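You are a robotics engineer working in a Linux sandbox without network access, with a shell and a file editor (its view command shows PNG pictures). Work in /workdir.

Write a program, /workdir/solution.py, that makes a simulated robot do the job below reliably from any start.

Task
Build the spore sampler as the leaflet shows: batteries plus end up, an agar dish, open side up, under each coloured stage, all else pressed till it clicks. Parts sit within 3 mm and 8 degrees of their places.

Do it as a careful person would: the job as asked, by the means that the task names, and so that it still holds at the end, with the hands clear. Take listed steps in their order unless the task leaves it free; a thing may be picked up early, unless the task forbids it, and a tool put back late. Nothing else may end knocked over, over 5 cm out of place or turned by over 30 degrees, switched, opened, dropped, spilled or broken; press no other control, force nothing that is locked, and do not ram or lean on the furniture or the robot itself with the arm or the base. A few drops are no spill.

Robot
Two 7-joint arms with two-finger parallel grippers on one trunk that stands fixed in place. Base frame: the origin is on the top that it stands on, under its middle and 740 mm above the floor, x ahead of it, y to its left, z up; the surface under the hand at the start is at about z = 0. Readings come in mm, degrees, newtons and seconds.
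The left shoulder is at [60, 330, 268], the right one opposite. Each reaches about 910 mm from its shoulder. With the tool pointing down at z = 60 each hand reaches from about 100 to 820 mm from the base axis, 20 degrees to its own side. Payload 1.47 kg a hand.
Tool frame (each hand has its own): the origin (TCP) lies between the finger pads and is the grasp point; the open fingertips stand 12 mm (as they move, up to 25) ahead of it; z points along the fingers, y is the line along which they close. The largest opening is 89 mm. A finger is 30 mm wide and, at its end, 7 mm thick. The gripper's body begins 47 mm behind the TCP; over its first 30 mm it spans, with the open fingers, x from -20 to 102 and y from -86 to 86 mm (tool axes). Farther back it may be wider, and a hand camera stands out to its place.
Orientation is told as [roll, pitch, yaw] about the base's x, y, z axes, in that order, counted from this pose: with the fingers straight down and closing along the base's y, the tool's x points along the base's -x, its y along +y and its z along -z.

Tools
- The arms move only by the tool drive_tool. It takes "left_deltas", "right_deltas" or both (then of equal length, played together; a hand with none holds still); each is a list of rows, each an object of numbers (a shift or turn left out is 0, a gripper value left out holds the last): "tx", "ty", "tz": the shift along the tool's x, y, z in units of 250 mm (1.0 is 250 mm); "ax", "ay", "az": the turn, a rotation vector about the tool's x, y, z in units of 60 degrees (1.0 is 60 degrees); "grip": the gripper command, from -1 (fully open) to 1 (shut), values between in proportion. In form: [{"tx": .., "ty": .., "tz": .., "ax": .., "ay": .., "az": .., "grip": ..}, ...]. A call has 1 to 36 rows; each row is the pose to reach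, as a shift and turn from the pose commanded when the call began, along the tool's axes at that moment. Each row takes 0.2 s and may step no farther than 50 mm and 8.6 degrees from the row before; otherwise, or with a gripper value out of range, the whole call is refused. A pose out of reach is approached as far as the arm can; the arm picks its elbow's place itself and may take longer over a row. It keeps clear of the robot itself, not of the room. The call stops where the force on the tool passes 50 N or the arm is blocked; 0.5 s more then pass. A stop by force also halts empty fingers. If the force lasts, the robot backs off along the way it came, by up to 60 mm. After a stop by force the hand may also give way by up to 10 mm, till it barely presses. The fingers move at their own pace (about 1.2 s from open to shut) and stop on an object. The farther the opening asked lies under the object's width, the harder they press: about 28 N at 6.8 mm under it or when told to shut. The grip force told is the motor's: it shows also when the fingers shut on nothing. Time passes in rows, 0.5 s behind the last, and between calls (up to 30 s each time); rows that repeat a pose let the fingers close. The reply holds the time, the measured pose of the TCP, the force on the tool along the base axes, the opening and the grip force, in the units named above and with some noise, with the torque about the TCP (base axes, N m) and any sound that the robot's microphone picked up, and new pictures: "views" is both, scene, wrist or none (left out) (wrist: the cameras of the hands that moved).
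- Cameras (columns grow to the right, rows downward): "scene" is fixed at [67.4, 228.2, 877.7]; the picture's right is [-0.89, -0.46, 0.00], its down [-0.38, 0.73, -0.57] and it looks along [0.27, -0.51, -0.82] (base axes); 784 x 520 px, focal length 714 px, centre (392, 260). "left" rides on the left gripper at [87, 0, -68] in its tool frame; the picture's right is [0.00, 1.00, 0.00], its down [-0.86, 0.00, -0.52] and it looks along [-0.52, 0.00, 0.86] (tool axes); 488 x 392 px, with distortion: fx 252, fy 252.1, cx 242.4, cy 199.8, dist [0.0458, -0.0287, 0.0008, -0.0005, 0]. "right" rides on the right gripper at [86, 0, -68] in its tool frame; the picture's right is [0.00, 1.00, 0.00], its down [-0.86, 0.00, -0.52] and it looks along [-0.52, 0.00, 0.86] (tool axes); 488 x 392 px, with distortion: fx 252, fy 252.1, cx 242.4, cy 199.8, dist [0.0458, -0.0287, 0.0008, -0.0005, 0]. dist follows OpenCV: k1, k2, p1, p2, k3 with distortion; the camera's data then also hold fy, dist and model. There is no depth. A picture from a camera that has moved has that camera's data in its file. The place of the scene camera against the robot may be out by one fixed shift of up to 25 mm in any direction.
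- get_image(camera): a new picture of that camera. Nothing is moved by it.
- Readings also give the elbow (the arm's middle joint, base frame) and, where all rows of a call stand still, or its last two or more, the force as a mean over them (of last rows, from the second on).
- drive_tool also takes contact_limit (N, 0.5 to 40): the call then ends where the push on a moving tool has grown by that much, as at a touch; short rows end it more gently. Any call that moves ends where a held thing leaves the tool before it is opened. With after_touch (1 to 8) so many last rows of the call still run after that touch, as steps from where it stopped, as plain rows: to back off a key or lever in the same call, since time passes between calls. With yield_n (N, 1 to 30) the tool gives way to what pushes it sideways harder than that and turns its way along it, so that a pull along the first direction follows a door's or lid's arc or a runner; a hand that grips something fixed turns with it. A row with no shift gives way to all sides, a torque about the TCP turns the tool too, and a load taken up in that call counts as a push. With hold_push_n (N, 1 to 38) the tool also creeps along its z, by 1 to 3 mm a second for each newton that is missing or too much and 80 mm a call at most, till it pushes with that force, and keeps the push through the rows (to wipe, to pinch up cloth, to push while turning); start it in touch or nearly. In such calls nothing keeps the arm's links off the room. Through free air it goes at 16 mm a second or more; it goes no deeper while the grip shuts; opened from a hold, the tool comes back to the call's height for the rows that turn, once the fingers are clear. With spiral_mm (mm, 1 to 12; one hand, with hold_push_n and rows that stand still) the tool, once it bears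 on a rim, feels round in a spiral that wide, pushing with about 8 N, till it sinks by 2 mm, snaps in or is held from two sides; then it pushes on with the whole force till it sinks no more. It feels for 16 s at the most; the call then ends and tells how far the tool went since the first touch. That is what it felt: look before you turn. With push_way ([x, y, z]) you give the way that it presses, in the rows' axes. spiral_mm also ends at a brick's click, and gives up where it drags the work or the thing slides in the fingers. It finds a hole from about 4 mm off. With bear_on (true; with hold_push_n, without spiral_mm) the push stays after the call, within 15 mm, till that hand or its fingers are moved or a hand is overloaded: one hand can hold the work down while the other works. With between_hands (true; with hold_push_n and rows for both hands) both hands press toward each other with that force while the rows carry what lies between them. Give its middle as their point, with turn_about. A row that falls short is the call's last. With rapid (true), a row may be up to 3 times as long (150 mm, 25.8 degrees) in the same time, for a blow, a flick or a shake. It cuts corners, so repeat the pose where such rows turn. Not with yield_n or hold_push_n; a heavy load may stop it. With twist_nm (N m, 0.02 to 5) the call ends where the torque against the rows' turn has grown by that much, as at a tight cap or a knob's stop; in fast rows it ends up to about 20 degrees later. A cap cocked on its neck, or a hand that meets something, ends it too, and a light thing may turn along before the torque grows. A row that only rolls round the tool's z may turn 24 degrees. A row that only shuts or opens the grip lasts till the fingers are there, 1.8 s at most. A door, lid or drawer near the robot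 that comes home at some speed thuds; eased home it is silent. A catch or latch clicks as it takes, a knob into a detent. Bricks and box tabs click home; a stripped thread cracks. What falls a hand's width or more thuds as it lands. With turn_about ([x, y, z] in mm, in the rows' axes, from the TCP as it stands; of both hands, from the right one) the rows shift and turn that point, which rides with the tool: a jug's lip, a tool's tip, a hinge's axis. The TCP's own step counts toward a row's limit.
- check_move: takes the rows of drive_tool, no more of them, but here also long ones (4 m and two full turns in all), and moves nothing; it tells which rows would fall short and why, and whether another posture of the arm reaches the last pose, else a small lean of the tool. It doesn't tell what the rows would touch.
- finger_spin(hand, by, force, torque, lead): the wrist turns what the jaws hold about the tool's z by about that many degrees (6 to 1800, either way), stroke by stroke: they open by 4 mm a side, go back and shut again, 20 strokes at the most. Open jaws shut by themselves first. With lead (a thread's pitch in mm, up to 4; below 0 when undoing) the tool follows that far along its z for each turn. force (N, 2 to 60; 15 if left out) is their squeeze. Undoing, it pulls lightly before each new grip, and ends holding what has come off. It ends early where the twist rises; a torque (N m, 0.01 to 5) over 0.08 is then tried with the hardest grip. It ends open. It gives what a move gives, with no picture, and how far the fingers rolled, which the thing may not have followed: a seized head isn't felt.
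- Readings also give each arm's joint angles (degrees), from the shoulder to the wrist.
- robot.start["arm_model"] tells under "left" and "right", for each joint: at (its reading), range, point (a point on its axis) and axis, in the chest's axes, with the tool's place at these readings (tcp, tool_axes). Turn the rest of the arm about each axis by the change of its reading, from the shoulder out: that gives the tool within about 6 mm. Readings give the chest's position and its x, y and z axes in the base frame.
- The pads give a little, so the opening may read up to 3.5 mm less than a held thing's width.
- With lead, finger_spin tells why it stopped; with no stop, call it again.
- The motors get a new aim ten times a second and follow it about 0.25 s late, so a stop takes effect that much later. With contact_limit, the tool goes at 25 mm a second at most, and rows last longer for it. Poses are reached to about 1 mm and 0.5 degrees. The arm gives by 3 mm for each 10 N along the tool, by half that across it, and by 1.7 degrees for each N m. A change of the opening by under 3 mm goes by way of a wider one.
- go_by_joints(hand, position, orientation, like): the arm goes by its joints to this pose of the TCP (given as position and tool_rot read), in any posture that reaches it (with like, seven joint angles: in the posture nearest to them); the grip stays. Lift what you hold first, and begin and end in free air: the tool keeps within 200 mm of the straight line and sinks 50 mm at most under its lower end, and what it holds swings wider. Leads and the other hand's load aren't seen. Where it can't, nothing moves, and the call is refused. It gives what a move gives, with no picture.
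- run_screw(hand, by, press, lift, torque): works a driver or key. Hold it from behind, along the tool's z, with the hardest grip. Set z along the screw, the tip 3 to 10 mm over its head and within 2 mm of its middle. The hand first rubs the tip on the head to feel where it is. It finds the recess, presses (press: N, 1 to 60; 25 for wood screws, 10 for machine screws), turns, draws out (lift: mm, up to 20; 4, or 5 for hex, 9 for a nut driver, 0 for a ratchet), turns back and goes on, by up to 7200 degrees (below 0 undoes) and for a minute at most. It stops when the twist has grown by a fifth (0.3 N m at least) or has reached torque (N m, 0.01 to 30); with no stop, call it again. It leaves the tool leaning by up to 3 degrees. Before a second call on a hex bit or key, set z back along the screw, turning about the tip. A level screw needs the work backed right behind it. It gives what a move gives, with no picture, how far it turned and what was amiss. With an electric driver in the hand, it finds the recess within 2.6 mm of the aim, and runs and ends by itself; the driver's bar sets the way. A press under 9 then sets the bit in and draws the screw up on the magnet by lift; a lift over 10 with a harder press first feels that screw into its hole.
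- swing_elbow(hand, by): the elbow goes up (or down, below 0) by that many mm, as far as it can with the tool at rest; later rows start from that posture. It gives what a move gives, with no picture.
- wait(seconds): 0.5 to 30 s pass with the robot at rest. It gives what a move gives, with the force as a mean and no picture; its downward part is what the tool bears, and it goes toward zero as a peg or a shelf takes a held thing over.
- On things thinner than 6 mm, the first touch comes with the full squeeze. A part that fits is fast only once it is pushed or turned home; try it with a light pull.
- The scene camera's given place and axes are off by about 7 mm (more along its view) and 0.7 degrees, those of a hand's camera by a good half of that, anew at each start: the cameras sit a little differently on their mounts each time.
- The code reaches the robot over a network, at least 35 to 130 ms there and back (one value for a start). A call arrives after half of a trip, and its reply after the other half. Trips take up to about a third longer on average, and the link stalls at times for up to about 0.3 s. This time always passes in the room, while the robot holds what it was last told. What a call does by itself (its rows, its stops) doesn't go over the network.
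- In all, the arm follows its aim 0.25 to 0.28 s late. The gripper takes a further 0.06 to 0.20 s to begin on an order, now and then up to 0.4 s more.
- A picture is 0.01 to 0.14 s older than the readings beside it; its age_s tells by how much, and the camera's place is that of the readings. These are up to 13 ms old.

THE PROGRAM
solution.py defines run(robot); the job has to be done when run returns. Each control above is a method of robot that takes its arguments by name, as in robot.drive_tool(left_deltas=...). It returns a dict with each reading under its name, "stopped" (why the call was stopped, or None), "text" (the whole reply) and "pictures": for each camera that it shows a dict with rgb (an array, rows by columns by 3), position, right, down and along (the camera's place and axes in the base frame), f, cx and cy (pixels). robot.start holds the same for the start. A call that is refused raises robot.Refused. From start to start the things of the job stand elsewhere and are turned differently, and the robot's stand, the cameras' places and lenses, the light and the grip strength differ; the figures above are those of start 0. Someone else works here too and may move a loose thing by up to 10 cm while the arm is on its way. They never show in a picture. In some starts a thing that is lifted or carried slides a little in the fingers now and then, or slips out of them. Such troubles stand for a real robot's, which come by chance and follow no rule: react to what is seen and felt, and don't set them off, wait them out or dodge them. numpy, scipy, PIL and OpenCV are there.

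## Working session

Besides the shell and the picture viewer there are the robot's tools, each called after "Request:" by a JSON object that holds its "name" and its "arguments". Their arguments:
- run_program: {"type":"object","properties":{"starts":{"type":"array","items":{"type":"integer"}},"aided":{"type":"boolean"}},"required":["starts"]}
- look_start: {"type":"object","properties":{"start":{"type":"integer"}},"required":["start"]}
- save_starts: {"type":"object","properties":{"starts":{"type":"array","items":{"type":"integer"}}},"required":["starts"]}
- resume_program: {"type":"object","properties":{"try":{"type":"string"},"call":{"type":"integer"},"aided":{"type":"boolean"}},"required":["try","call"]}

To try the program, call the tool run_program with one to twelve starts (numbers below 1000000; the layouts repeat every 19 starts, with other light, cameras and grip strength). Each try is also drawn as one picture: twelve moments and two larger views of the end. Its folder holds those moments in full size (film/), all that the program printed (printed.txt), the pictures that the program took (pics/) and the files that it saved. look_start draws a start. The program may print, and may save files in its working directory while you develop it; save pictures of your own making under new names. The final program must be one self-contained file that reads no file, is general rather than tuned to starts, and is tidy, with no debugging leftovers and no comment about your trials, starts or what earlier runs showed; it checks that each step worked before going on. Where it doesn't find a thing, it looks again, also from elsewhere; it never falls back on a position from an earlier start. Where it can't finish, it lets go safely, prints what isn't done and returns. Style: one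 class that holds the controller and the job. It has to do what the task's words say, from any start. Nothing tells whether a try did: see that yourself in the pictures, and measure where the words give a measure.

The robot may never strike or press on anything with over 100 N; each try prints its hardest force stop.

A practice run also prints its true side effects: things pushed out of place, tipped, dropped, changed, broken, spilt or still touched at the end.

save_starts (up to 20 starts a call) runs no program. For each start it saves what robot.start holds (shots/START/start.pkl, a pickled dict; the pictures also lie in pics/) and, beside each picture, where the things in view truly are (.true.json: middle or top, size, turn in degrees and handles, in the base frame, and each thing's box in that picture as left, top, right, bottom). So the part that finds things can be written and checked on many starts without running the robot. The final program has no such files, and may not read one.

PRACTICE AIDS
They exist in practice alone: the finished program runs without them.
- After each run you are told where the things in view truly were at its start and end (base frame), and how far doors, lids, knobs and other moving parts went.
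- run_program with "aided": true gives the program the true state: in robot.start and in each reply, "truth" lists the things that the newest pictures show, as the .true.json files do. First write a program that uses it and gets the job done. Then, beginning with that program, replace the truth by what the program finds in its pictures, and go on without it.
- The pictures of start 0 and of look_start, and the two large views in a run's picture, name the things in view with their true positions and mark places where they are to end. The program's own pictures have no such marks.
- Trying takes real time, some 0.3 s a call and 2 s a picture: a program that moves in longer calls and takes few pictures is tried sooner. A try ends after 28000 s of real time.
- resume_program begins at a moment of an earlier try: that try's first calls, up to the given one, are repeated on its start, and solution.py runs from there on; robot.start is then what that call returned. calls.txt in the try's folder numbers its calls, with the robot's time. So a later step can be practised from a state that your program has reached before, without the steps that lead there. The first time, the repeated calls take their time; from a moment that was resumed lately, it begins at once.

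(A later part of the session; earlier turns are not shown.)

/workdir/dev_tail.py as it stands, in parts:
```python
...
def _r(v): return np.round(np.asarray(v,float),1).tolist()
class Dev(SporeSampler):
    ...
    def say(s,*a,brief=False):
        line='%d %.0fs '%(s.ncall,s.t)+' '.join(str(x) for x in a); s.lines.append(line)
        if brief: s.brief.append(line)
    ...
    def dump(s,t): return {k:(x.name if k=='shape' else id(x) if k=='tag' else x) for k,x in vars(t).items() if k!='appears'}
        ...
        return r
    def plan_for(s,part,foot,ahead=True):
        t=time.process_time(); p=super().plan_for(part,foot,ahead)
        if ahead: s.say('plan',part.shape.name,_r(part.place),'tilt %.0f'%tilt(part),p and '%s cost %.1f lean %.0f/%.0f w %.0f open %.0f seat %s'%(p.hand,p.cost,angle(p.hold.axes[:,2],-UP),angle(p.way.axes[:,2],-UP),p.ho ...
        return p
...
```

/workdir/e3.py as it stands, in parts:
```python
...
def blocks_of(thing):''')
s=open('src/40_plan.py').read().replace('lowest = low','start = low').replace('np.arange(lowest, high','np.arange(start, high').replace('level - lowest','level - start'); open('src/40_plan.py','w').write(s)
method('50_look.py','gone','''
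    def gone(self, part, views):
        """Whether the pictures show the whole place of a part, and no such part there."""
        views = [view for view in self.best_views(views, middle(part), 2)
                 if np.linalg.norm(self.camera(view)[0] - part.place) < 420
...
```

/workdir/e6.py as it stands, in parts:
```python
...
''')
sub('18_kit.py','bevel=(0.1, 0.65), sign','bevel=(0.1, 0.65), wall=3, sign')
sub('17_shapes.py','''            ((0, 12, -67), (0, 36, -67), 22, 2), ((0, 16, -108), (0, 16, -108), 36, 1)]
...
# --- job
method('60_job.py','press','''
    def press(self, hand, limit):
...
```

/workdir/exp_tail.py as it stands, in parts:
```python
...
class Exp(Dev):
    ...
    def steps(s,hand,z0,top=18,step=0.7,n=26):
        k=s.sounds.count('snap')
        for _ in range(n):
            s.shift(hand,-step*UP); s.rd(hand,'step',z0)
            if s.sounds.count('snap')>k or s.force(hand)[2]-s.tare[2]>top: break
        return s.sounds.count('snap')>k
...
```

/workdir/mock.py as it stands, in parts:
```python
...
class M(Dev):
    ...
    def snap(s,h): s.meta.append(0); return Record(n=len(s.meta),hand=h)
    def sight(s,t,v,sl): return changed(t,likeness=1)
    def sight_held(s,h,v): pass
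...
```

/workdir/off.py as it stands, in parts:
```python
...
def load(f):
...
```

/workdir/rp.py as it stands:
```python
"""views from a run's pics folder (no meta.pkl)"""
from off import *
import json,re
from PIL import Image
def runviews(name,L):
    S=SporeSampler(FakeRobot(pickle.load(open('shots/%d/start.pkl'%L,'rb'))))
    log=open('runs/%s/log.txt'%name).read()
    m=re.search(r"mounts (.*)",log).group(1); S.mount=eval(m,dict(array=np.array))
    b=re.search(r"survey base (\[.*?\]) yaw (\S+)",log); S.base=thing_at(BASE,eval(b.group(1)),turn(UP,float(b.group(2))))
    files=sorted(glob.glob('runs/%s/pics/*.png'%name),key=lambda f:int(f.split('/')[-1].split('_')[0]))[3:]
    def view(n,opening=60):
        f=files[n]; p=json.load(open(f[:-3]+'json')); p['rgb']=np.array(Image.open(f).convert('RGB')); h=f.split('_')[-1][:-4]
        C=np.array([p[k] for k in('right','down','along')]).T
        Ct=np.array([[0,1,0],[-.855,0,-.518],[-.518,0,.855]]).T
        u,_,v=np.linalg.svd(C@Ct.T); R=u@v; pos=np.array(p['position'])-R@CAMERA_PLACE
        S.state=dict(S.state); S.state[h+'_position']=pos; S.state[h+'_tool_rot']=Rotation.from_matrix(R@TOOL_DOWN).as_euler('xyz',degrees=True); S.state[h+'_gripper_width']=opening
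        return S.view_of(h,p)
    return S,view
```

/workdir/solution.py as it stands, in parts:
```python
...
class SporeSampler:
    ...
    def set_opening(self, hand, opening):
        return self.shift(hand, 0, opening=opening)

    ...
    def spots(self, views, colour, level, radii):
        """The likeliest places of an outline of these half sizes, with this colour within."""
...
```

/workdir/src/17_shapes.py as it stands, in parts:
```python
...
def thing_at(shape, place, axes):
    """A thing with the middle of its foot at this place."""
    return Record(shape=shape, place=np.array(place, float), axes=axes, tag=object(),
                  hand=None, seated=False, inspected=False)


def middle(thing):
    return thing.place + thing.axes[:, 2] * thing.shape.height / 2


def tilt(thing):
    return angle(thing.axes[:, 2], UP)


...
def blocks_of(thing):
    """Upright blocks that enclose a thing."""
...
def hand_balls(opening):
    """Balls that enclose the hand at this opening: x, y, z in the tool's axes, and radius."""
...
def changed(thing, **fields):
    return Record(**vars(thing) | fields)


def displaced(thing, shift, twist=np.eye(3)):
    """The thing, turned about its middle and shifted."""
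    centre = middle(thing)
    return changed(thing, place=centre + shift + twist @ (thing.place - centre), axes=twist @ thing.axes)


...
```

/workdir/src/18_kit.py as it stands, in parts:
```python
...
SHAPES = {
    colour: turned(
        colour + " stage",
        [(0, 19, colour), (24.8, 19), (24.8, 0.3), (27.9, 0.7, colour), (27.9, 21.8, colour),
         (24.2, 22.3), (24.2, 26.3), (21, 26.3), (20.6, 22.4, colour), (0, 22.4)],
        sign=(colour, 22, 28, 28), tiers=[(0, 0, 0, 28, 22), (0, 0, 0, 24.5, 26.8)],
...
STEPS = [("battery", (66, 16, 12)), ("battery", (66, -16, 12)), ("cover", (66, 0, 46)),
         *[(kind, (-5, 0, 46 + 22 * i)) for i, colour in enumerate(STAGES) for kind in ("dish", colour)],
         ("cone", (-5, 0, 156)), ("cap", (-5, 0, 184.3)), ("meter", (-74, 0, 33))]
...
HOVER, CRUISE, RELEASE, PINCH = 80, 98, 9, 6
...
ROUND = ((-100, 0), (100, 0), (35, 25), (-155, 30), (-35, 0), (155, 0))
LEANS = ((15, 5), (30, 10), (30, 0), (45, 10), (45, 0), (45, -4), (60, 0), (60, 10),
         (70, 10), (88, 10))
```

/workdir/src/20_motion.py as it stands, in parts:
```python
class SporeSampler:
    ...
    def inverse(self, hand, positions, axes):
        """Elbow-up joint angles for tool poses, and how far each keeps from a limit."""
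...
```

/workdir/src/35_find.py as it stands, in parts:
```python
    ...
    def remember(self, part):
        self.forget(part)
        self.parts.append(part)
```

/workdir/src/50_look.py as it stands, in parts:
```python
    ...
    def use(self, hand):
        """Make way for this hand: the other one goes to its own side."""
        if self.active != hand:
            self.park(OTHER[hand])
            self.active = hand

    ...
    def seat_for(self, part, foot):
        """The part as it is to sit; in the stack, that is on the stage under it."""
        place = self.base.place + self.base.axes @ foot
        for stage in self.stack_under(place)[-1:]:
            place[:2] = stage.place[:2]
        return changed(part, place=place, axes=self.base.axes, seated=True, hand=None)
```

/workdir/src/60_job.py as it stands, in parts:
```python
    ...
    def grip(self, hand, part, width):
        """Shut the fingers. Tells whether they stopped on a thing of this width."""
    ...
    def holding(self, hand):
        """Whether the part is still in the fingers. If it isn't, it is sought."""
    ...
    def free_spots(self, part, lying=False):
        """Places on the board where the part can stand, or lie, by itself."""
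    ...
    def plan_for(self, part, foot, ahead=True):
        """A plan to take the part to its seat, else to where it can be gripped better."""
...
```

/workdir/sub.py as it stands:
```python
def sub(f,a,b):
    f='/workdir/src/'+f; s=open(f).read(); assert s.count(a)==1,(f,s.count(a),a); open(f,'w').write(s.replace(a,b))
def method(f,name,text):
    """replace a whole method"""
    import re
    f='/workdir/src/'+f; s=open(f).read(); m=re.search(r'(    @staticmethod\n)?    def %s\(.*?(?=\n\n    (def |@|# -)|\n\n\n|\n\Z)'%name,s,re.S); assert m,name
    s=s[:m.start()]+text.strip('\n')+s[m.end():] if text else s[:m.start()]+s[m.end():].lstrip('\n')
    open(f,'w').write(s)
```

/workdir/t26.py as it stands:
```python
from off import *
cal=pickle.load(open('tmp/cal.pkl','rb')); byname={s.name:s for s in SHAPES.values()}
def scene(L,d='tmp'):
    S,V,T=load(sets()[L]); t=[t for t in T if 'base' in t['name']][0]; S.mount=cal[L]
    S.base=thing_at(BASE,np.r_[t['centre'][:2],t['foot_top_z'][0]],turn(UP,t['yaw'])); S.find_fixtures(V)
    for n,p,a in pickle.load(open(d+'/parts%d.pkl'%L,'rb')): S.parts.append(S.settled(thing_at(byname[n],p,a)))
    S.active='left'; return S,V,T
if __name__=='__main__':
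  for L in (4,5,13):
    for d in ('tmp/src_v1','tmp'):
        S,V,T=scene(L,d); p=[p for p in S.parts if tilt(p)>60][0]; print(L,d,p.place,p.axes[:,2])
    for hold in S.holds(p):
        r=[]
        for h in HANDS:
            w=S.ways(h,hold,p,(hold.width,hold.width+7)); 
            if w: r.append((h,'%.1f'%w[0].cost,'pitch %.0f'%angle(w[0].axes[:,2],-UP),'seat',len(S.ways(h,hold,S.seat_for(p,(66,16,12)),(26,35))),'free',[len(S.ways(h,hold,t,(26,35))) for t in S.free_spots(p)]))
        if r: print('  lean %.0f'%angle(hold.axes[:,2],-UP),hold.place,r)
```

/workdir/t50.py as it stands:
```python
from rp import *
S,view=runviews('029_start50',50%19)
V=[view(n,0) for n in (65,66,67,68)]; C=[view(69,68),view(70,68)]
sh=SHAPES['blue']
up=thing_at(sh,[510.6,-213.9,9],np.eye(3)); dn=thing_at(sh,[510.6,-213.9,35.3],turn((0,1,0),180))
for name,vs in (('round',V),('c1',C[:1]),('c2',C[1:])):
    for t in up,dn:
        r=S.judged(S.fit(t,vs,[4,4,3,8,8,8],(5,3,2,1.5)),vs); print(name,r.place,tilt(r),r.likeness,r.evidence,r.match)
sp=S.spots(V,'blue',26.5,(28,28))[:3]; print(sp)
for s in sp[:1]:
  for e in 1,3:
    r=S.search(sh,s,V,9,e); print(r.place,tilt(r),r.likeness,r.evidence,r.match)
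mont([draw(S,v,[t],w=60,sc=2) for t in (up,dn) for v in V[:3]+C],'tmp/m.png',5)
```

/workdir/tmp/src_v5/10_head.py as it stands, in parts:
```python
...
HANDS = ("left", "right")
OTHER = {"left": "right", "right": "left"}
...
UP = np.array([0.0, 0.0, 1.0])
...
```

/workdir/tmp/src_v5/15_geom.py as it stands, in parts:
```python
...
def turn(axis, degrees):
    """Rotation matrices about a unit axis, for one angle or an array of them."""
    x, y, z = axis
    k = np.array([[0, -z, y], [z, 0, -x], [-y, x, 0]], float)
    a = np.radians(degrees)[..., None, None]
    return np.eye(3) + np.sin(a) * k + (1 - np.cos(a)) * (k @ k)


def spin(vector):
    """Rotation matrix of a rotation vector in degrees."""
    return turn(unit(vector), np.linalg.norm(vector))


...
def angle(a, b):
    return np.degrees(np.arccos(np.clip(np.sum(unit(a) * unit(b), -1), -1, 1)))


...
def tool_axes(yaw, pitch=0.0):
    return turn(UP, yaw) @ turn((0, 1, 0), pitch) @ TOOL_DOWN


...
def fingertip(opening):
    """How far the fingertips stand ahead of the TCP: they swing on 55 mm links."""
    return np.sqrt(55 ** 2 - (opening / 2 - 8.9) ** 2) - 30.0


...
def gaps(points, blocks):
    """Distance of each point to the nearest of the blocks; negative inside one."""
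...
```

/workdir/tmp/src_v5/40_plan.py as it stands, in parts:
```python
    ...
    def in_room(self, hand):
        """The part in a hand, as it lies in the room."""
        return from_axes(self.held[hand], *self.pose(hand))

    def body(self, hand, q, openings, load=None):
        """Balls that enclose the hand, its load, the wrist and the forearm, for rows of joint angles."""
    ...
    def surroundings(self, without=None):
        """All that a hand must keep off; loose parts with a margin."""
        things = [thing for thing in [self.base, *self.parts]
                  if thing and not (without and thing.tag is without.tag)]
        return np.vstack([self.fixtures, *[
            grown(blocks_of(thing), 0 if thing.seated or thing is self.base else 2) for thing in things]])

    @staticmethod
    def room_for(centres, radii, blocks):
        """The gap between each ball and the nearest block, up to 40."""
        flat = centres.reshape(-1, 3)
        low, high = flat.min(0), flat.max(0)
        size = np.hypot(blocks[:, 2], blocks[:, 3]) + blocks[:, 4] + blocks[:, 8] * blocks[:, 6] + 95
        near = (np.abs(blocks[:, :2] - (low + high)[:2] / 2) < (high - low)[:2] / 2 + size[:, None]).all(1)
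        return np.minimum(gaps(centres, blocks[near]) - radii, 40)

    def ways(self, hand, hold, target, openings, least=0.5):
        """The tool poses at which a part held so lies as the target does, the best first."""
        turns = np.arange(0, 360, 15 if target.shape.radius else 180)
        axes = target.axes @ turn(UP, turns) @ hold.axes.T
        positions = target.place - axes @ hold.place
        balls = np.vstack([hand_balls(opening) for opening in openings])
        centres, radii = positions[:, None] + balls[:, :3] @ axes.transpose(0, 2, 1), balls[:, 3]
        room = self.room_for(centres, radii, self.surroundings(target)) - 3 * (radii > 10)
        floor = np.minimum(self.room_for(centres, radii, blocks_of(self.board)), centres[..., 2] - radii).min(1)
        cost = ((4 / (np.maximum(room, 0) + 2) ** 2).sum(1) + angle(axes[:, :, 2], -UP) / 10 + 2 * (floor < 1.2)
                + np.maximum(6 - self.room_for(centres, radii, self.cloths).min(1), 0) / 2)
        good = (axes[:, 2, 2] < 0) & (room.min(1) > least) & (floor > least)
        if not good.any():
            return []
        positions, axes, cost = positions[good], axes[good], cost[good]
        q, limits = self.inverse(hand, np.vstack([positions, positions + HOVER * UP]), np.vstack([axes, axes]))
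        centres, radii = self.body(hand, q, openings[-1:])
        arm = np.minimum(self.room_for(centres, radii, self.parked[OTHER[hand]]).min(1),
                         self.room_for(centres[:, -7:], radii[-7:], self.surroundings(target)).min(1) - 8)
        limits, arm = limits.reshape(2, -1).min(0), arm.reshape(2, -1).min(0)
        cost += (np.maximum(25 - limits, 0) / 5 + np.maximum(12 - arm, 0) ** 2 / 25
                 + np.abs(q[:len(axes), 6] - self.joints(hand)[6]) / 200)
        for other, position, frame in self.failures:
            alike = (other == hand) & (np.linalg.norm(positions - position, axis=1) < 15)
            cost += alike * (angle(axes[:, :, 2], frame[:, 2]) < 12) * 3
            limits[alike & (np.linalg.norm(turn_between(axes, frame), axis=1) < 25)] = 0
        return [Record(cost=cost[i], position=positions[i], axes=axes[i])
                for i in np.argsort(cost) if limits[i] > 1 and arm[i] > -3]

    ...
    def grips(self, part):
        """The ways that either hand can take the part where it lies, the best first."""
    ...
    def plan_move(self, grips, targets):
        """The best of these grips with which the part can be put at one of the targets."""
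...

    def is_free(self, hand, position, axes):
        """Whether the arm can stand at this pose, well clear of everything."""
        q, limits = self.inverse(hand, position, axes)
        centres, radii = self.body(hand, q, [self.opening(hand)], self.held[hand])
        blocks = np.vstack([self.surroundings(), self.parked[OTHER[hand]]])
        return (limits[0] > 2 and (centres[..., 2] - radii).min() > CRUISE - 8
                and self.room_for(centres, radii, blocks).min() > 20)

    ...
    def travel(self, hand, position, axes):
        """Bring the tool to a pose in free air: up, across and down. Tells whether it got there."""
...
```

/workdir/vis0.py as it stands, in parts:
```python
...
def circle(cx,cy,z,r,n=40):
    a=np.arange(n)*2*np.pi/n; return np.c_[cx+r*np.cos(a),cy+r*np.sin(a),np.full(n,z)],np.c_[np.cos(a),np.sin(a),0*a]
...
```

```bash
cd /workdir; sed -i 's/r.evidence/r.merit/g; s/for e in 1,3/for e in False,True/' t50.py; python3 t50.py | tail -3; python3 t47.py; grep -m3 "plan battery" runs/029_start61/log.txt; sed -n 1,25p runs/029_start61/log.txt | grep -i batt
```

```text
 [ 393. -273.]]
[ 510.58 -213.78   35.93] 179.68036088329262 0.5789703195422132 6.766306786672546 0.723213599730229
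[ 510.58 -213.78   35.93] 179.68036088329262 0.5789703195422132 6.766306786672546 0.723213599730229
orig [ 189.98 -297.53   11.82] 0 [] [357.99  19.14  -0.  ]
right w 26 lean 30 [31.36  0.   61.59] tool [ 0.01  0.87 -0.48] room 28.5 floor -9.8 self 9.3 arm 32.0 lim -2
right w 26 lean 30 [17.36  0.   37.34] tool [ 0.01  0.87 -0.48] room 13.3 floor -9.3 self -10.0 arm 32.0 lim -3
right w 26 lean 30 [ 9.86  0.   41.67] tool [-0.12  0.88 -0.47] room 23.0 floor -5.9 self -0.7 arm 32.0 lim 16
right w 26 lean 45 [-21.49   0.    35.33] tool [ 0.01  0.72 -0.69] room 9.5 floor -11.2 self -14.3 arm 16.3 lim 8
right w 26 lean 45 [21.49  0.   35.33] tool [ 0.01  0.72 -0.69] room 9.5 floor -5.9 self -14.3 arm 16.3 lim 5
right w 26 lean 45 [-16.49   0.    40.33] tool [-0.17  0.72 -0.67] room 22.7 floor -4.4 self -1.4 arm 32.0 lim 14
right w 26 lean 45 [16.49  0.   40.33] tool [-0.17  0.72 -0.67] room 22.7 floor -4.1 self -1.4 arm 32.0 lim 14
right w 26 lean 45 [-14.49   0.    42.33] tool [-0.17  0.72 -0.67] room 23.4 floor -1.7 self -0.7 arm 32.0 lim 14
right w 26 lean 45 [14.49  0.   42.33] tool [-0.17  0.72 -0.67] room 23.4 floor -1.4 self -0.7 arm 32.0 lim 14
right w 26 lean 60 [-22.62   0.    35.65] tool [-0.22  0.52 -0.83] room 21.0 floor -2.4 self -3.1 arm 13.7 lim 7
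right w 26 lean 60 [22.62  0.   35.65] tool [-0.22  0.52 -0.83] room 21.0 floor -2.4 self -3.1 arm 13.7 lim 7
right w 26 lean 60 [-25.12   0.    31.32] tool [-0.22  0.52 -0.83] room 19.8 floor -7.2 self -4.9 arm 13.9 lim 6
right w 26 lean 60 [25.12  0.   31.32] tool [-0.22  0.52 -0.83] room 19.8 floor -7.2 self -4.9 arm 13.9 lim 6
right w 26 lean 70 [-26.69   0.    27.8 ] tool [-0.47  0.36 -0.81] room 37.0 floor -8.9 self 16.2 arm 32.0 lim 14
right w 26 lean 70 [26.69  0.   27.8 ] tool [-0.47  0.36 -0.81] room 37.0 floor -8.9 self 16.2 arm 32.0 lim 14
left w 26 lean 88 [-27.13   0.    21.45] tool [-0.5   0.06 -0.86] room 37.0 floor -3.4 self -9.3 arm 32.0 lim 2
right w 26 lean 88 [-27.13   0.    21.45] tool [-0.5   0.06 -0.86] room 37.0 floor -3.4 self 20.3 arm 32.0 lim 12
left w 26 lean 88 [27.13  0.   21.45] tool [-0.5   0.06 -0.86] room 37.0 floor -3.4 self -9.3 arm 32.0 lim 2
right w 26 lean 88 [27.13  0.   21.45] tool [-0.5   0.06 -0.86] room 37.0 floor -3.4 self 20.3 arm 32.0 lim 12
left w 49.8 lean 90 [  0.   -24.9   17.62] tool [-0.5   0.02 -0.87] room 31.7 floor -4.3 self 1.8 arm 32.0 lim 21
right w 49.8 lean 90 [  0.   -24.9   17.62] tool [-0.5   0.02 -0.87] room 31.7 floor -4.3 self 31.1 arm 32.0 lim 12
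right w 49.8 lean 90 [ 0.   24.9  17.62] tool [-0.5   0.02 -0.87] room 16.2 floor -4.3 self 4.1 arm 32.0 lim -5
left w 49.8 lean 90 [ -9.   -24.9   17.62] tool [-0.5   0.02 -0.87] room 24.8 floor -6.0 self 9.2 arm 32.0 lim 18
right w 49.8 lean 90 [ -9.   -24.9   17.62] tool [-0.5   0.02 -0.87] room 24.8 floor -6.0 self 38.4 arm 32.0 lim 13
right w 49.8 lean 90 [-9.   24.9  17.62] tool [-0.5   0.02 -0.87] room 8.4 floor -3.3 self -3.7 arm 31.2 lim -5
left w 49.8 lean 90 [  9.   -24.9   17.62] tool [-0.5   0.02 -0.87] room 37.0 floor -3.3 self -5.6 arm 32.0 lim 23
right w 49.8 lean 90 [  9.   -24.9   17.62] tool [-0.71  0.02 -0.71] room 26.0 floor -2.8 self 26.5 arm 29.3 lim 24
right w 49.8 lean 90 [ 9.   24.9  17.62] tool [-0.5   0.02 -0.87] room 24.0 floor -6.0 self 11.9 arm 32.0 lim -5
62 113s plan battery [215.9, -193.3, 9.0] tilt 0 left cost 11.1 lean 0/0 w 26 open 38 seat True cpu 3.3
97 191s plan battery [189.6, -296.3, 12.8] tilt 93 None cpu 2.4
105 218s plan battery [189.6, -296.4, 12.8] tilt 93 None cpu 2.3
62 113s    battery [215.9, -193.3, 9.0] tilt 0.0 like 0.44 match 0.84 ERR[-1.1, 0.7, -0.1] tilt0
62 113s    battery cover [448.7, -244.1, 9.0] tilt 0.0 like 0.74 match 0.77 
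62 113s    battery [189.3, -296.6, 12.6] tilt 90.3 like 0.45 match 0.84 ERR[0.1, 0.5, -0.5] tilt90
62 113s == install battery
62 113s plan battery [215.9, -193.3, 9.0] tilt 0 left cost 11.1 lean 0/0 w 26 open 38 seat True cpu 3.3
65 147s   sight v26 battery [216.8, -193.5, 9.0] tilt 0.0 like 0.44 match 0.88 ERR[-0.2, 0.5, -0.1] tilt0 moved [0.9, -0.2, 0.0]
67 148s   sight v27 battery [216.8, -193.4, 9.0] tilt 0.0 like 0.50 match 0.95 ERR[-0.2, 0.6, -0.1] tilt0 moved [0.0, 0.1, 0.0]
71 152s   gripped v28 battery [217.0, -193.3, 9.1] tilt 0.0 like 0.50 match 0.95 ERR[0.0, 0.7, -0.0] tilt1 change [-0.1, 0.0, -0.1] appears [-0.1, 0.2, 0.1] 0.6 deg
74 156s   held v29 battery [409.1, -44.6, 100.8] tilt 0.1 like 0.50 match 0.95 ERR[-0.9, 0.3, 0.7] tilt1 change [0.0, 0.0, 0.0] 0.0 deg
```

```bash
cd /workdir; cat > e7.py <<'E'
from sub import *
method('40_plan.py','holds','''
    @staticmethod
    def holds(part):
        """The ways to have a part between the fingers, in the tool's axes."""
        shape = part.shape
        leans = [(0, 0), *[(sign * lean, aside) for lean, aside in LEANS for sign in (1, -1)]]
        lying = abs(tilt(part) - 90) < 45
        for (rank, (width, low, high)), (lean, aside) in product(enumerate(shape.grips), leans):
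            tool = tool_axes(0 if rank else 90, lean)
            sine, cosine = np.abs(tool[2, ::2])
            for shallow in (0, 2.5) if lying and sine > 0.8 else (0,):
                depth = 4 * sine ** 4 - shallow
                start = low + (15 - aside) * sine + max(depth, 0) * cosine
                touch = np.array([-aside * np.sign(tool[2, 0]), 0, fingertip(width) - depth])
                for level in np.arange(start, high - 3.99, 2.5)[:2 if tilt(part) > 3 else 1]:
                    cost = 4 * rank + abs(lean) / 10 + max(0, 8 + level - high) + level - start + 2 * shallow
                    hold = changed(part, place=touch - tool.T @ (level * UP), axes=tool.T, width=width, cost=cost)
                    yield hold
                    if tilt(part) > 100 and width > 1.9 * shape.radius:
                        axes = tool.T @ turn((1, 0, 0), 180)
                        yield changed(hold, place=touch - axes @ ((high - level) * UP), axes=axes)
        if lying and shape.height > 3 * shape.radius > 0:
            for aside, depth, axes in product((0, -9, 9), (5, 1, -2), turn((1, 0, 0), np.array([-90, 90]))):
                place = (aside, 0, fingertip(shape.height) - depth) - axes[:, 2] * shape.height / 2
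                yield changed(part, place=place, axes=axes, width=shape.height, cost=17 + abs(aside) / 5 - depth)
''')
sub('40_plan.py','turns = np.arange(0, 360, 15 if target.shape.radius else 180)','turns = np.arange(0, 360, (15 if tilt(target) < 3 else 7.5) if target.shape.radius else 180)')
E
python3 e7.py; python3 t47.py | head -1; cat > t51.py <<'E'
from off import *
import matplotlib; matplotlib.use('Agg')
E
python3 - <<'E'
import pickle,numpy as np,cv2
im=np.full((700,1500,3),255,np.uint8)
f=lambda x,y:(int(750-y),int(680-x))
for L in range(19):
    for n,p,a in pickle.load(open('/workdir/tmp/parts%d.pkl'%L,'rb')):
        cv2.circle(im,f(*p[:2]),5,(0,0,255) if a[2,2]<0.99 else (255,0,0),-1)
for y in(-330,330): cv2.circle(im,f(60,y),57,(0,0,0),2)
cv2.circle(im,f(0,0),50,(0,0,0),2)
cv2.imwrite('/workdir/tmp/m.png',cv2.resize(im,None,fx=.6,fy=.6,interpolation=cv2.INTER_AREA))
E
```

```text
orig [ 189.98 -297.53   11.82] 6 [('left', np.float64(29.1), np.float64(49.8), np.float64(61.8), 37), ('right', np.float64(29.6), np.float64(49.8), np.float64(61.8), 30), ('right', np.float64(31.2), 26, 38, 22), ('right', np.float64(32.0), 26, 38, 22), ('right', np.float64(33.7), 26, 38, 22)] [357.99  19.14  -0.  ]Exception ignored on flushing sys.stdout:
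BrokenPipeError: [Errno 32] Broken pipe
```

View /workdir/tmp/m.png

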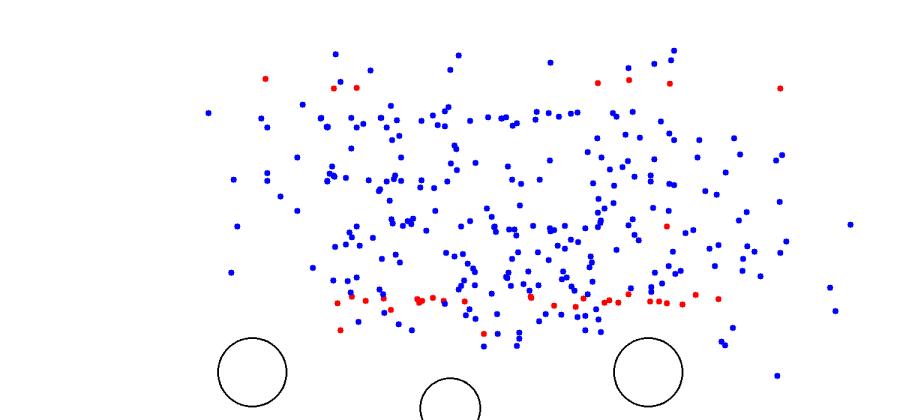

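```bash
cd /workdir; cat > t52.py <<'E'
from t26 import *
import copy
rng=np.random.default_rng(int(sys.argv[1])); N=int(sys.argv[2])
P=np.array([p for L in range(19) for n,p,a in pickle.load(open('tmp/parts%d.pkl'%L,'rb'))])
def rest(S,shape,xy,axes):
    """drop it: tilt if astride the board's edge"""
    t=thing_at(shape,np.r_[xy-axes[:2,2]*shape.height/2,0],axes)
    pts=lambda t:t.place+shape.hull@t.axes.T
    b=S.board; loc=(np.r_[xy,0]-b.place)@b.axes; d=np.abs(loc[:2])-(170,317); k=d.argmax()
    out=b.axes[:,k]*np.sign(loc[k]); ext=((pts(t)-middle(t))@out).max()
    if d[k]<=0: z=9
    elif d[k]>ext-2: z=0
    else:
        if shape.name in('battery','flow meter') or abs(axes[2,2])<.5: return None
        a=np.degrees(np.arctan2(9,ext+d[k])); t=displaced(t,0,turn(np.cross(UP,out),a)); z=0
    t.place[2]+=z-pts(t)[:,2].min(); t.inspected=True; return t
for L in rng.permutation(19)[:N]:
    S=scene(L)[0]; parts=list(S.parts)
    for rep in range(10):
        kind=rng.choice(['battery','battery','meter','cover','cover','dish','dish','cap','cone','green'])
        old=[p for p in parts if p.shape is SHAPES[kind]][0]; S.parts=[p for p in parts if p is not old]
        u=rng.random(); lean=90 if u<(0.5 if kind in('battery','meter') else 0.15) else 180 if u>0.85 and kind not in('battery','meter') else 0
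        if lean==90 and kind=='cone': lean=123
        for _ in range(200):
            xy=P[rng.integers(len(P))][:2]+rng.normal(0,30,2)
            t=rest(S,SHAPES[kind],xy,turn(UP,rng.uniform(0,360))@turn((0,1,0),lean))
            if t and gaps(t.place+t.shape.hull@t.axes.T,np.vstack([S.surroundings(),S.cloths])).min()>8: break
        S.parts.append(t); foot=[f for k,f in STEPS if k==kind][0]; S.seat=S.base.place+S.base.axes@foot
        t0=time.time(); steps=[]; q=t
        for i in range(4):
            p=S.plan_for(q,foot); steps.append(p and '%s%.0f>%s'%(p.hand[0],p.cost,'seat' if p.target.seated else '%.0f'%tilt(p.target)))
            if not p or p.target.seated: break
            q=p.target; S.remember(q)
        print('L',L,kind,np.round(t.place),'tilt %.0f'%tilt(t),steps,'%.0fs'%(time.time()-t0),'' if p and p.target.seated else 'FAIL',flush=True)
        if not(p and p.target.seated): pickle.dump((L,kind,t.place,t.axes),open('tmp/fail_%d_%s_%d.pkl'%(L,kind,rep),'wb'))
E
rm -f tmp/fail_*; (timeout 550 python3 t52.py 1 10 > tmp/mc1.txt 2>&1 &) ; timeout 550 python3 t52.py 2 10 > tmp/mc2.txt 2>&1; cat tmp/mc1.txt tmp/mc2.txt | wc -l; grep -h "FAIL\|Error" tmp/mc?.txt; grep -hv "tilt [0-9] \|tilt [12][0-9] " tmp/mc?.txt | grep -v FAIL | cut -d' ' -f3- | sort | cut -c1-110 | head -70
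```

```text
75
battery [ 116. -236.   13.] tilt 90 ['r25>90', 'r26>0', 'l12>seat'] 54s 
battery [ 150. -211.   13.] tilt 90 ['l15>90', 'l19>0', 'l11>seat'] 73s 
battery [ 237. -241.   13.] tilt 90 ['r23>0', 'l11>seat'] 20s 
battery [ 258. -261.   22.] tilt 90 ['l22>0', 'l11>seat'] 21s 
battery [ 300. -312.   22.] tilt 90 ['l22>0', 'l11>seat'] 22s 
battery [ 336. -386.   22.] tilt 90 ['l20>0', 'l12>seat'] 21s 
battery [122. -66.  13.] tilt 90 ['l23>0', 'l11>seat'] 20s 
battery [127. -39.  13.] tilt 90 ['l17>90', 'l21>0', 'l11>seat'] 52s 
battery [155. 105.  13.] tilt 90 ['l19>90', 'l21>0', 'l11>seat'] 58s 
battery [288. -70.  22.] tilt 90 ['l19>0', 'l11>seat'] 19s 
battery [420. 177.  22.] tilt 90 ['l19>0', 'l12>seat'] 23s 
cap [ 325. -310.   25.] tilt 180 ['r26>90', 'l21>seat'] 22s 
cone [ 317. -143.   49.] tilt 180 ['l20>90', 'l18>seat'] 24s 
cone [ 332. -325.   49.] tilt 180 ['l26>90', 'r20>seat'] 30s 
cone [234. 202.  40.] tilt 180 ['l25>90', 'l16>seat'] 33s 
cone [285. 173.  49.] tilt 180 ['r28>90', 'r18>seat'] 27s 
cover [ 226. -199.   30.] tilt 180 ['l29>90', 'r25>seat'] 40s 
cover [ 404. -365.   30.] tilt 90 ['r44>seat'] 5s 
cover [286. -24.  30.] tilt 90 ['r26>seat'] 6s 
cover [475.  -6.  30.] tilt 90 ['l26>90', 'l23>seat'] 15s 
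dish [ 168. -269.   19.] tilt 166 ['r26>90', 'r30>0', 'r12>seat'] 38s 
dish [ 180. -285.   24.] tilt 180 ['l22>90', 'r33>0', 'l7>seat'] 50s 
dish [ 221. -279.   24.] tilt 180 ['l25>90', 'l22>0', 'l7>seat'] 40s 
dish [ 335. -490.   15.] tilt 180 ['r31>90', 'r26>0', 'r9>seat'] 36s 
dish [450. 130.  29.] tilt 90 ['r27>0', 'l7>seat'] 16s 
meter [ 194. -565.    9.] tilt 90 ['r43>seat'] 17s 
meter [ 196. -286.   18.] tilt 90 ['r46>90', 'l20>seat'] 53s 
meter [ 360. -177.   18.] tilt 90 ['l15>seat'] 16s 
meter [180.  91.  18.] tilt 90 ['l24>seat'] 25s 
meter [241. -43.  18.] tilt 90 ['l29>seat'] 27s 
meter [419. 185.  18.] tilt 90 ['l26>seat'] 23s 
```

```bash
cd /workdir; cat > t53.py <<'E'
from t26 import *
S=scene(0)[0]; rng=np.random.default_rng(0)
c=[p for p in S.parts if p.shape.name=='battery cover'][0]; print(c.place,tilt(c),c.axes)
def diag(S,p):
  for hold in S.holds(p):
   for hand in HANDS:
    openings=(hold.width,hold.width+7); turns=np.arange(0,360,7.5 if p.shape.radius else 180)
    axes=p.axes@turn(UP,turns)@hold.axes.T; positions=p.place-axes@hold.place
    balls=np.vstack([hand_balls(o) for o in openings]); centres,radii=positions[:,None]+balls[:,:3]@axes.transpose(0,2,1),balls[:,3]
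    room=(S.room_for(centres,radii,S.surroundings(p))-3*(radii>10)).min(1)
    floor=np.minimum(S.room_for(centres,radii,blocks_of(S.board)),centres[...,2]-radii).min(1)
    q,lim=S.inverse(hand,np.vstack([positions,positions+HOVER*UP]),np.vstack([axes,axes])); c,r=S.body(hand,q,openings[-1:])
    a1=S.room_for(c,r,S.parked[OTHER[hand]]).min(1).reshape(2,-1).min(0); a2=(S.room_for(c[:,-7:],r[-7:],S.surroundings(p)).min(1)-8).reshape(2,-1).min(0); lim=lim.reshape(2,-1).min(0)
    sc=np.min([room-.5,floor-.5,a1+3,a2+3,lim-1],0); sc[axes[:,2,2]>0]=-999; i=sc.argmax()
    if sc[i]>-8: print(hand,'w',hold.width,'lean %.0f'%angle(hold.axes[:,2],-UP),hold.place,'tool',axes[i][:,2],'room %.1f floor %.1f self %.1f arm %.1f lim %.0f'%(room[i],floor[i],a1[i],a2[i],lim[i]))
if __name__=='__main__':
  diag(S,c)
  for k in range(8):
    p=displaced(c,rng.normal(0,1,3),spin(rng.normal(0,1,3))); S.remember(p); pl=S.plan_for(p,(66,0,46)); print(len(S.grips(p)),pl and (pl.hand,pl.cost,pl.target.seated))
E
python3 t53.py; awk '$1>=123 && $1<=172' runs/029_start57/log.txt | cut -c1-170 | grep -v seek
```

```text
[ 172.71 -387.73    6.36] 8.326530879836785 [[-0.72 -0.67 -0.14]
 [ 0.68 -0.73 -0.01]
 [-0.1  -0.1   0.99]]
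right w 43 lean 45 [-15.83   0.    28.37] tool [-0.37 -0.51 -0.77] room 16.7 floor 4.3 self -8.0 arm 8.0 lim 2
right w 43 lean 45 [-17.6    0.    30.13] tool [-0.37 -0.51 -0.77] room 16.4 floor 6.8 self -8.3 arm 6.9 lim 2
right w 43 lean 45 [17.6   0.   30.13] tool [-0.37 -0.51 -0.77] room -6.6 floor 6.8 self -8.3 arm 6.9 lim 5
right w 43 lean 45 [-10.83   0.    33.37] tool [-0.37 -0.51 -0.77] room 22.5 floor 5.0 self -2.1 arm 14.2 lim 1
right w 43 lean 60 [-18.19   0.    26.01] tool [-0.51 -0.63 -0.58] room 8.5 floor 4.2 self 2.6 arm 32.0 lim -5
right w 43 lean 60 [-20.35   0.    27.26] tool [-0.51 -0.63 -0.58] room 10.9 floor 6.7 self 2.2 arm 32.0 lim -5
right w 77 lean 30 [13.36  0.   21.92] tool [-0.24  0.35 -0.91] room 16.0 floor 6.1 self -10.4 arm -5.1 lim 4
right w 77 lean 30 [14.61  0.   24.09] tool [-0.24  0.35 -0.91] room 18.1 floor 8.6 self -10.4 arm -5.5 lim 4
right w 77 lean 30 [ 5.86  0.   26.25] tool [-0.24  0.35 -0.91] room 14.3 floor 7.0 self -1.9 arm 3.7 lim 5
right w 77 lean 30 [ 7.11  0.   28.42] tool [-0.24  0.35 -0.91] room 15.9 floor 9.5 self -2.1 arm 3.3 lim 5
right w 77 lean 45 [-15.83   0.    21.18] tool [-0.41  0.49 -0.77] room 13.8 floor 6.1 self 9.7 arm 32.0 lim -2
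right w 77 lean 45 [-17.6    0.    22.95] tool [-0.41  0.49 -0.77] room 15.2 floor 8.5 self 9.4 arm 32.0 lim -2
right w 77 lean 45 [-10.83   0.    26.18] tool [-0.41  0.49 -0.77] room 12.4 floor 6.8 self 16.6 arm 32.0 lim -2
right w 77 lean 60 [-18.19   0.    18.83] tool [-0.55  0.59 -0.58] room 5.4 floor 5.8 self 26.3 arm 32.0 lim -2
right w 77 lean 60 [-20.35   0.    20.08] tool [-0.55  0.59 -0.58] room 7.9 floor 8.3 self 26.1 arm 32.0 lim -2
0 None
0 None
0 None
3 ('right', np.float64(27.912730408296383), True)
0 None
2 ('right', np.float64(27.823784594771162), True)
2 ('right', np.float64(28.94855351986572), True)
3 ('right', np.float64(24.740899863215965), True)
123 231s   sits True v36 battery [414.3, -177.7, 19.9] tilt 2.2 like 0.41 match 0.85 ERR[-0.4, -0.4, -1.2] tilt0 off [1.3, 0.2, -0.6]
123 231s == install cover
131 244s   found [37, 40] battery cover [173.2, -387.6, 8.6] tilt 9.7 like 0.73 match 0.85  cpu 3
131 244s plan battery cover [173.2, -387.6, 8.6] tilt 10 None cpu 4.3
139 263s   found [41, 44] battery cover [172.9, -387.5, 8.4] tilt 8.5 like 0.73 match 0.86  cpu 3
139 263s plan battery cover [172.9, -387.5, 8.4] tilt 8 None cpu 4.0
147 280s   found [45, 48] battery cover [172.9, -387.6, 8.7] tilt 8.8 like 0.74 match 0.86  cpu 3
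147 280s plan battery cover [172.9, -387.6, 8.7] tilt 9 None cpu 4.0
155 298s   found [49, 52] battery cover [172.7, -387.3, 8.8] tilt 8.3 like 0.74 match 0.87  cpu 3
155 298s plan battery cover [172.7, -387.3, 8.8] tilt 8 right cost 27.0 lean 30/25 w 77 open 89 seat True cpu 4.1
159 311s   sight v53 battery cover [173.4, -388.4, 8.8] tilt 8.3 like 0.66 match 0.57  moved [0.8, -1.1, -0.0]
161 312s   sight v54 battery cover [173.9, -388.3, 8.8] tilt 8.3 like 0.53 match 0.50  moved [0.5, 0.1, -0.0]
166 319s   grip True w 76.7 at [174.9, -395.3, 34.9]
167 319s   gripped v55 battery cover [173.1, -389.7, 7.9] tilt 8.3 like 0.53 match 0.50  change [0.5, 0.0, 0.5] appears [0.6, -0.5, -0.6] 1.1 deg
171 324s   held v56 battery cover [397.8, -180.5, 134.8] tilt 0.1 like 0.53 match 0.50  change [0.0, 0.0, 0.0] 0.0 deg
171 324s   sight v56 base [414.3, -246.2, 8.6] tilt 0.1 like 0.60 match 0.87 ERR[-0.7, -0.2, -0.9] tilt0 moved [-0.5, -0.4, 0.1]
```

```bash
cd /workdir; cat > e8.py <<'E'
from sub import *
method('40_plan.py','holds','''
    @staticmethod
    def holds(part, leans):
        """The ways to have a part between the fingers, in the tool's axes."""
        shape, lying = part.shape, abs(tilt(part) - 90) < 45
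        leans = sorted({(sign * lean, aside) for lean, aside in leans for sign in (1, -1)})
        for (rank, (width, low, high)), (lean, aside) in product(enumerate(shape.grips), leans):
            tool = tool_axes(0 if rank else 90, lean)
            sine, cosine = np.abs(tool[2, ::2])
            depth = 4 * sine ** 4
            start = low + (15 - aside) * sine + depth * cosine
            touch = np.array([-aside * np.sign(tool[2, 0]), 0, fingertip(width) - depth])
            for level in np.arange(start, high - 3.99, 2.5)[:2 if 3 < tilt(part) < 45 else 1]:
                cost = 4 * rank + abs(lean) / 10 + max(0, 8 + level - high) + level - start - min(aside, 0) / 2
                hold = changed(part, place=touch - tool.T @ (level * UP), axes=tool.T, width=width, cost=cost)
                yield hold
                if tilt(part) > 100 and width > 1.9 * shape.radius:
                    axes = tool.T @ turn((1, 0, 0), 180)
                    yield changed(hold, place=touch - axes @ ((high - level) * UP), axes=axes)
        if lying and shape.height > 3 * shape.radius > 0:
            for aside, depth, axes in product((0, -9, 9), (5, 1, -2), turn((1, 0, 0), np.array([-90, 90]))):
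                place = (aside, 0, fingertip(shape.height) - depth) - axes[:, 2] * shape.height / 2
                yield changed(part, place=place, axes=axes, width=shape.height, cost=17 + abs(aside) / 5 - depth)
''')
method('40_plan.py','grips','''
    def grips(self, part, leans=LEANS):
        """The ways that either hand can take the part where it lies, the best first."""
        grips = []
        for hold, hand in product(self.holds(part, leans), HANDS):
            for spare in 12, 7:
                ways = self.ways(hand, hold, part, (hold.width + 3 * part.seated, hold.width + spare))
                if ways:
                    cost = hold.cost + ways[0].cost + 2 * (hand != self.active) + 3 * (spare < 12)
                    grips.append(Record(cost=cost, hand=hand, hold=hold, opening=hold.width + spare, way=ways[0]))
                    break
        return sorted(grips, key=lambda grip: grip.cost)
''')
sub('18_kit.py','''LEANS = ((15, 5), (30, 10), (30, 0), (45, 10), (45, 0), (45, -4), (60, 0), (60, 10),
         (70, 10), (88, 10))''','''# How the fingers may lean against a part, and how far beside their middle its axis then passes.
LEANS = ((0, 0), (15, 5), (30, 10), (30, 0), (45, 10), (45, 0), (45, -4), (60, 0), (60, 10), (70, 10), (88, 10))
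RARE_LEANS = tuple(product((8, 22, 30, 37, 45, 52, 66, 79), (11, 4, -2, -8)))''')
method('60_job.py','plan_for','''
    def plan_for(self, part, foot, last=False):
        """A plan to take the part to its seat, else to where it can be gripped better.

        A part that can't be set upright in one move is laid on its side first.
        """
        for leans in (LEANS,) if last else (LEANS, RARE_LEANS):
            grips = self.grips(part, leans)
            plan = self.plan_move(grips, [self.seat_for(part, foot)]) or self.plan_move(grips, self.free_spots(part))
            for spot in self.free_spots(part, lying=True) if tilt(part) > 45 and not (plan or last) else ():
                plan = self.plan_move(grips, [spot])
                if plan and self.plan_for(spot, foot, last=True):
                    break
            if plan:
                return plan
        return None
''')
E
python3 e8.py; sed -i 's/def plan_for(s,part,foot,ahead=True)/def plan_for(s,part,foot,last=False)/; s/super().plan_for(part,foot,ahead)/super().plan_for(part,foot,last)/; s/if ahead: s.say/if not last: s.say/' dev_tail.py; sed -i 's/S.holds(p)/S.holds(p,LEANS)/; s/^  diag(S,c)$//' t53.py; time python3 t53.py; cat > t54.py <<'E'
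from t26 import *
rng=np.random.default_rng(0)
for L in 4,5,13:
  S=scene(L)[0]; c=[p for p in S.parts if tilt(p)>45][0]; print(L,c.place)
  for k in range(4):
    p=displaced(c,rng.normal(0,.8,3),spin(rng.normal(0,2,3))); S.remember(p); t0=time.time(); pl=S.plan_for(p,(66,16,12)); print(pl and (pl.hand,round(pl.cost),pl.hold.width,pl.target.seated,round(tilt(pl.target))),round(time.time()-t0),flush=True)
E
python3 t54.py
```

```text
[ 172.71 -387.73    6.36] 8.326530879836785 [[-0.72 -0.67 -0.14]
 [ 0.68 -0.73 -0.01]
 [-0.1  -0.1   0.99]]
0 ('right', np.float64(23.177657525345452), True)
0 ('right', np.float64(23.198795694776493), True)
0 ('right', np.float64(23.317488311396477), True)
3 ('right', np.float64(27.912730408296383), True)
0 ('right', np.float64(23.21225943511679), True)
2 ('right', np.float64(27.823784594771162), True)
2 ('right', np.float64(28.94855351986572), True)
3 ('right', np.float64(24.740899863215965), True)
4 [ 189.98 -297.53   11.82]
('left', 28, np.float64(49.8), False, 90) 16
('right', 34, 26, False, 0) 18
None 18
('left', 30, np.float64(49.8), False, 90) 16
5 [ 546.76 -298.44   12.13]
('right', 29, 26, False, 0) 9
('right', 17, np.float64(49.8), False, 90) 19
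('right', 26, 26, False, 0) 9
('right', 18, np.float64(49.8), False, 90) 19
13 [175.09  51.08  12.93]
('left', 16, 26, False, 90) 20
('left', 17, 26, False, 90) 19
('left', 16, np.float64(49.8), False, 90) 20
('left', 16, 26, False, 90) 20
real	2m5.202s
user	2m3.634s
sys	0m0.502s
```

```bash
cd /workdir; cat > e9.py <<'E'
from sub import *
sub('40_plan.py','def grips(self, part, leans=LEANS):','def grips(self, part, leans=LEANS, least=0.5):')
sub('40_plan.py','(hold.width + 3 * part.seated, hold.width + spare))','(hold.width + 3 * part.seated, hold.width + spare), least)')
sub('60_job.py','''        for leans in (LEANS,) if last else (LEANS, RARE_LEANS):
            grips = self.grips(part, leans)''','''        for leans, least in ((LEANS, 0.5), (RARE_LEANS, -1))[:1 if last else 2]:
            grips = self.grips(part, leans, least)''')
E
python3 e9.py; cat > x5.py <<'E'

# stress: a short job in which every kind of part is dropped once
STEPS[:]=STEPS[:4]+[("purple",(-5,0,46)),("cone",(-5,0,68)),("cap",(-5,0,96.3)),STEPS[-1]]
_bring=Dev.bring
def bring(s,hand,target,foot):
    if not hasattr(s,'messed'): s.messed=set(); s.rng=np.random.default_rng(int(abs(s.base.place[1]*1000)))
    name=target.shape.name
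    if foot and name not in s.messed:
        s.messed.add(name); spots=s.free_spots(s.in_room(hand)); w=s.held[hand].width
        for k in range(40):
            spot=spots[s.rng.integers(len(spots))].place
            R=tool_axes(s.rng.uniform(0,360),s.rng.uniform(-75,75))
            if angle((R@s.held[hand].axes)[:,2],UP)<55-k: continue
            p=spot+UP*s.rng.uniform(120,150)-R@middle(s.held[hand])
            if s.is_free(hand,p,R) and s.travel(hand,p,R): break
        if s.holding(hand):
            s.say('DROP',name,'tilt %.0f'%tilt(s.in_room(hand)),_r(middle(s.in_room(hand))),brief=False)
            s.set_opening(hand,min(w+25,88)); s.set_opening(hand,0); s.holding(hand)
        return None
    return _bring(s,hand,target,foot)
Dev.bring=bring; Dev.limit=1800
E
cat src/*.py dev_tail.py x5.py > solution.py; python3 -m py_compile solution.py; sed -i 's/def is_free/def is_free/' src/40_plan.py; timeout 500 python3 mock.py 4 0 2>&1 | tail -22
```

```text
L 0 Traceback (most recent call last):
  File "/workdir/mock.py", line 49, in <module>
    t0=time.time(); print('L',L,end=' '); S.build(); print('\n'.join(S.brief)); print('t %.0f calls %d pics %d cpu %.0f'%(S.t,S.ncall,len(S.meta),time.time()-t0),flush=True)
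                                          ~~~~~~~^^
  File "sol", line 1601, in build
  File "tail", line 55, in install
  File "sol", line 1585, in install
  File "sol", line 1286, in pick_up
  File "sol", line 1174, in confirm
AttributeError: 'types.SimpleNamespace' object has no attribute 'match'
```

```bash
cd /workdir; sed -i 's/return changed(t,likeness=1)/return changed(t,likeness=1,match=1)/; s/s.say(.views.,n,brief=True); return True/[setattr(p,"inspected",tilt(p)<1) for p in parts]; s.say("views",n,brief=True); return True/' mock.py; (timeout 500 python3 mock.py 4 > tmp/mk4.txt 2>&1 &); timeout 500 python3 mock.py 0 2>&1 | tail -12; sleep 30; cat tmp/mk4.txt
```

```text
L 0 The spore sampler is built.
33 152s views [8, 6, 6, 5]
t 680 calls 422 pics 93 cpu 59
L 4 The spore sampler is built.
35 156s views [8, 6, 6, 6]
51 187s plan battery [190.0, -297.5, 11.8] tilt 89 left cost 32.7 lean 90/38 w 50 open 62 seat False cpu 17.8
75 243s plan battery [238.4, -221.0, 21.9] tilt 90 left cost 27.8 lean 70/20 w 26 open 38 seat False cpu 11.2
t 740 calls 462 pics 108 cpu 80
```

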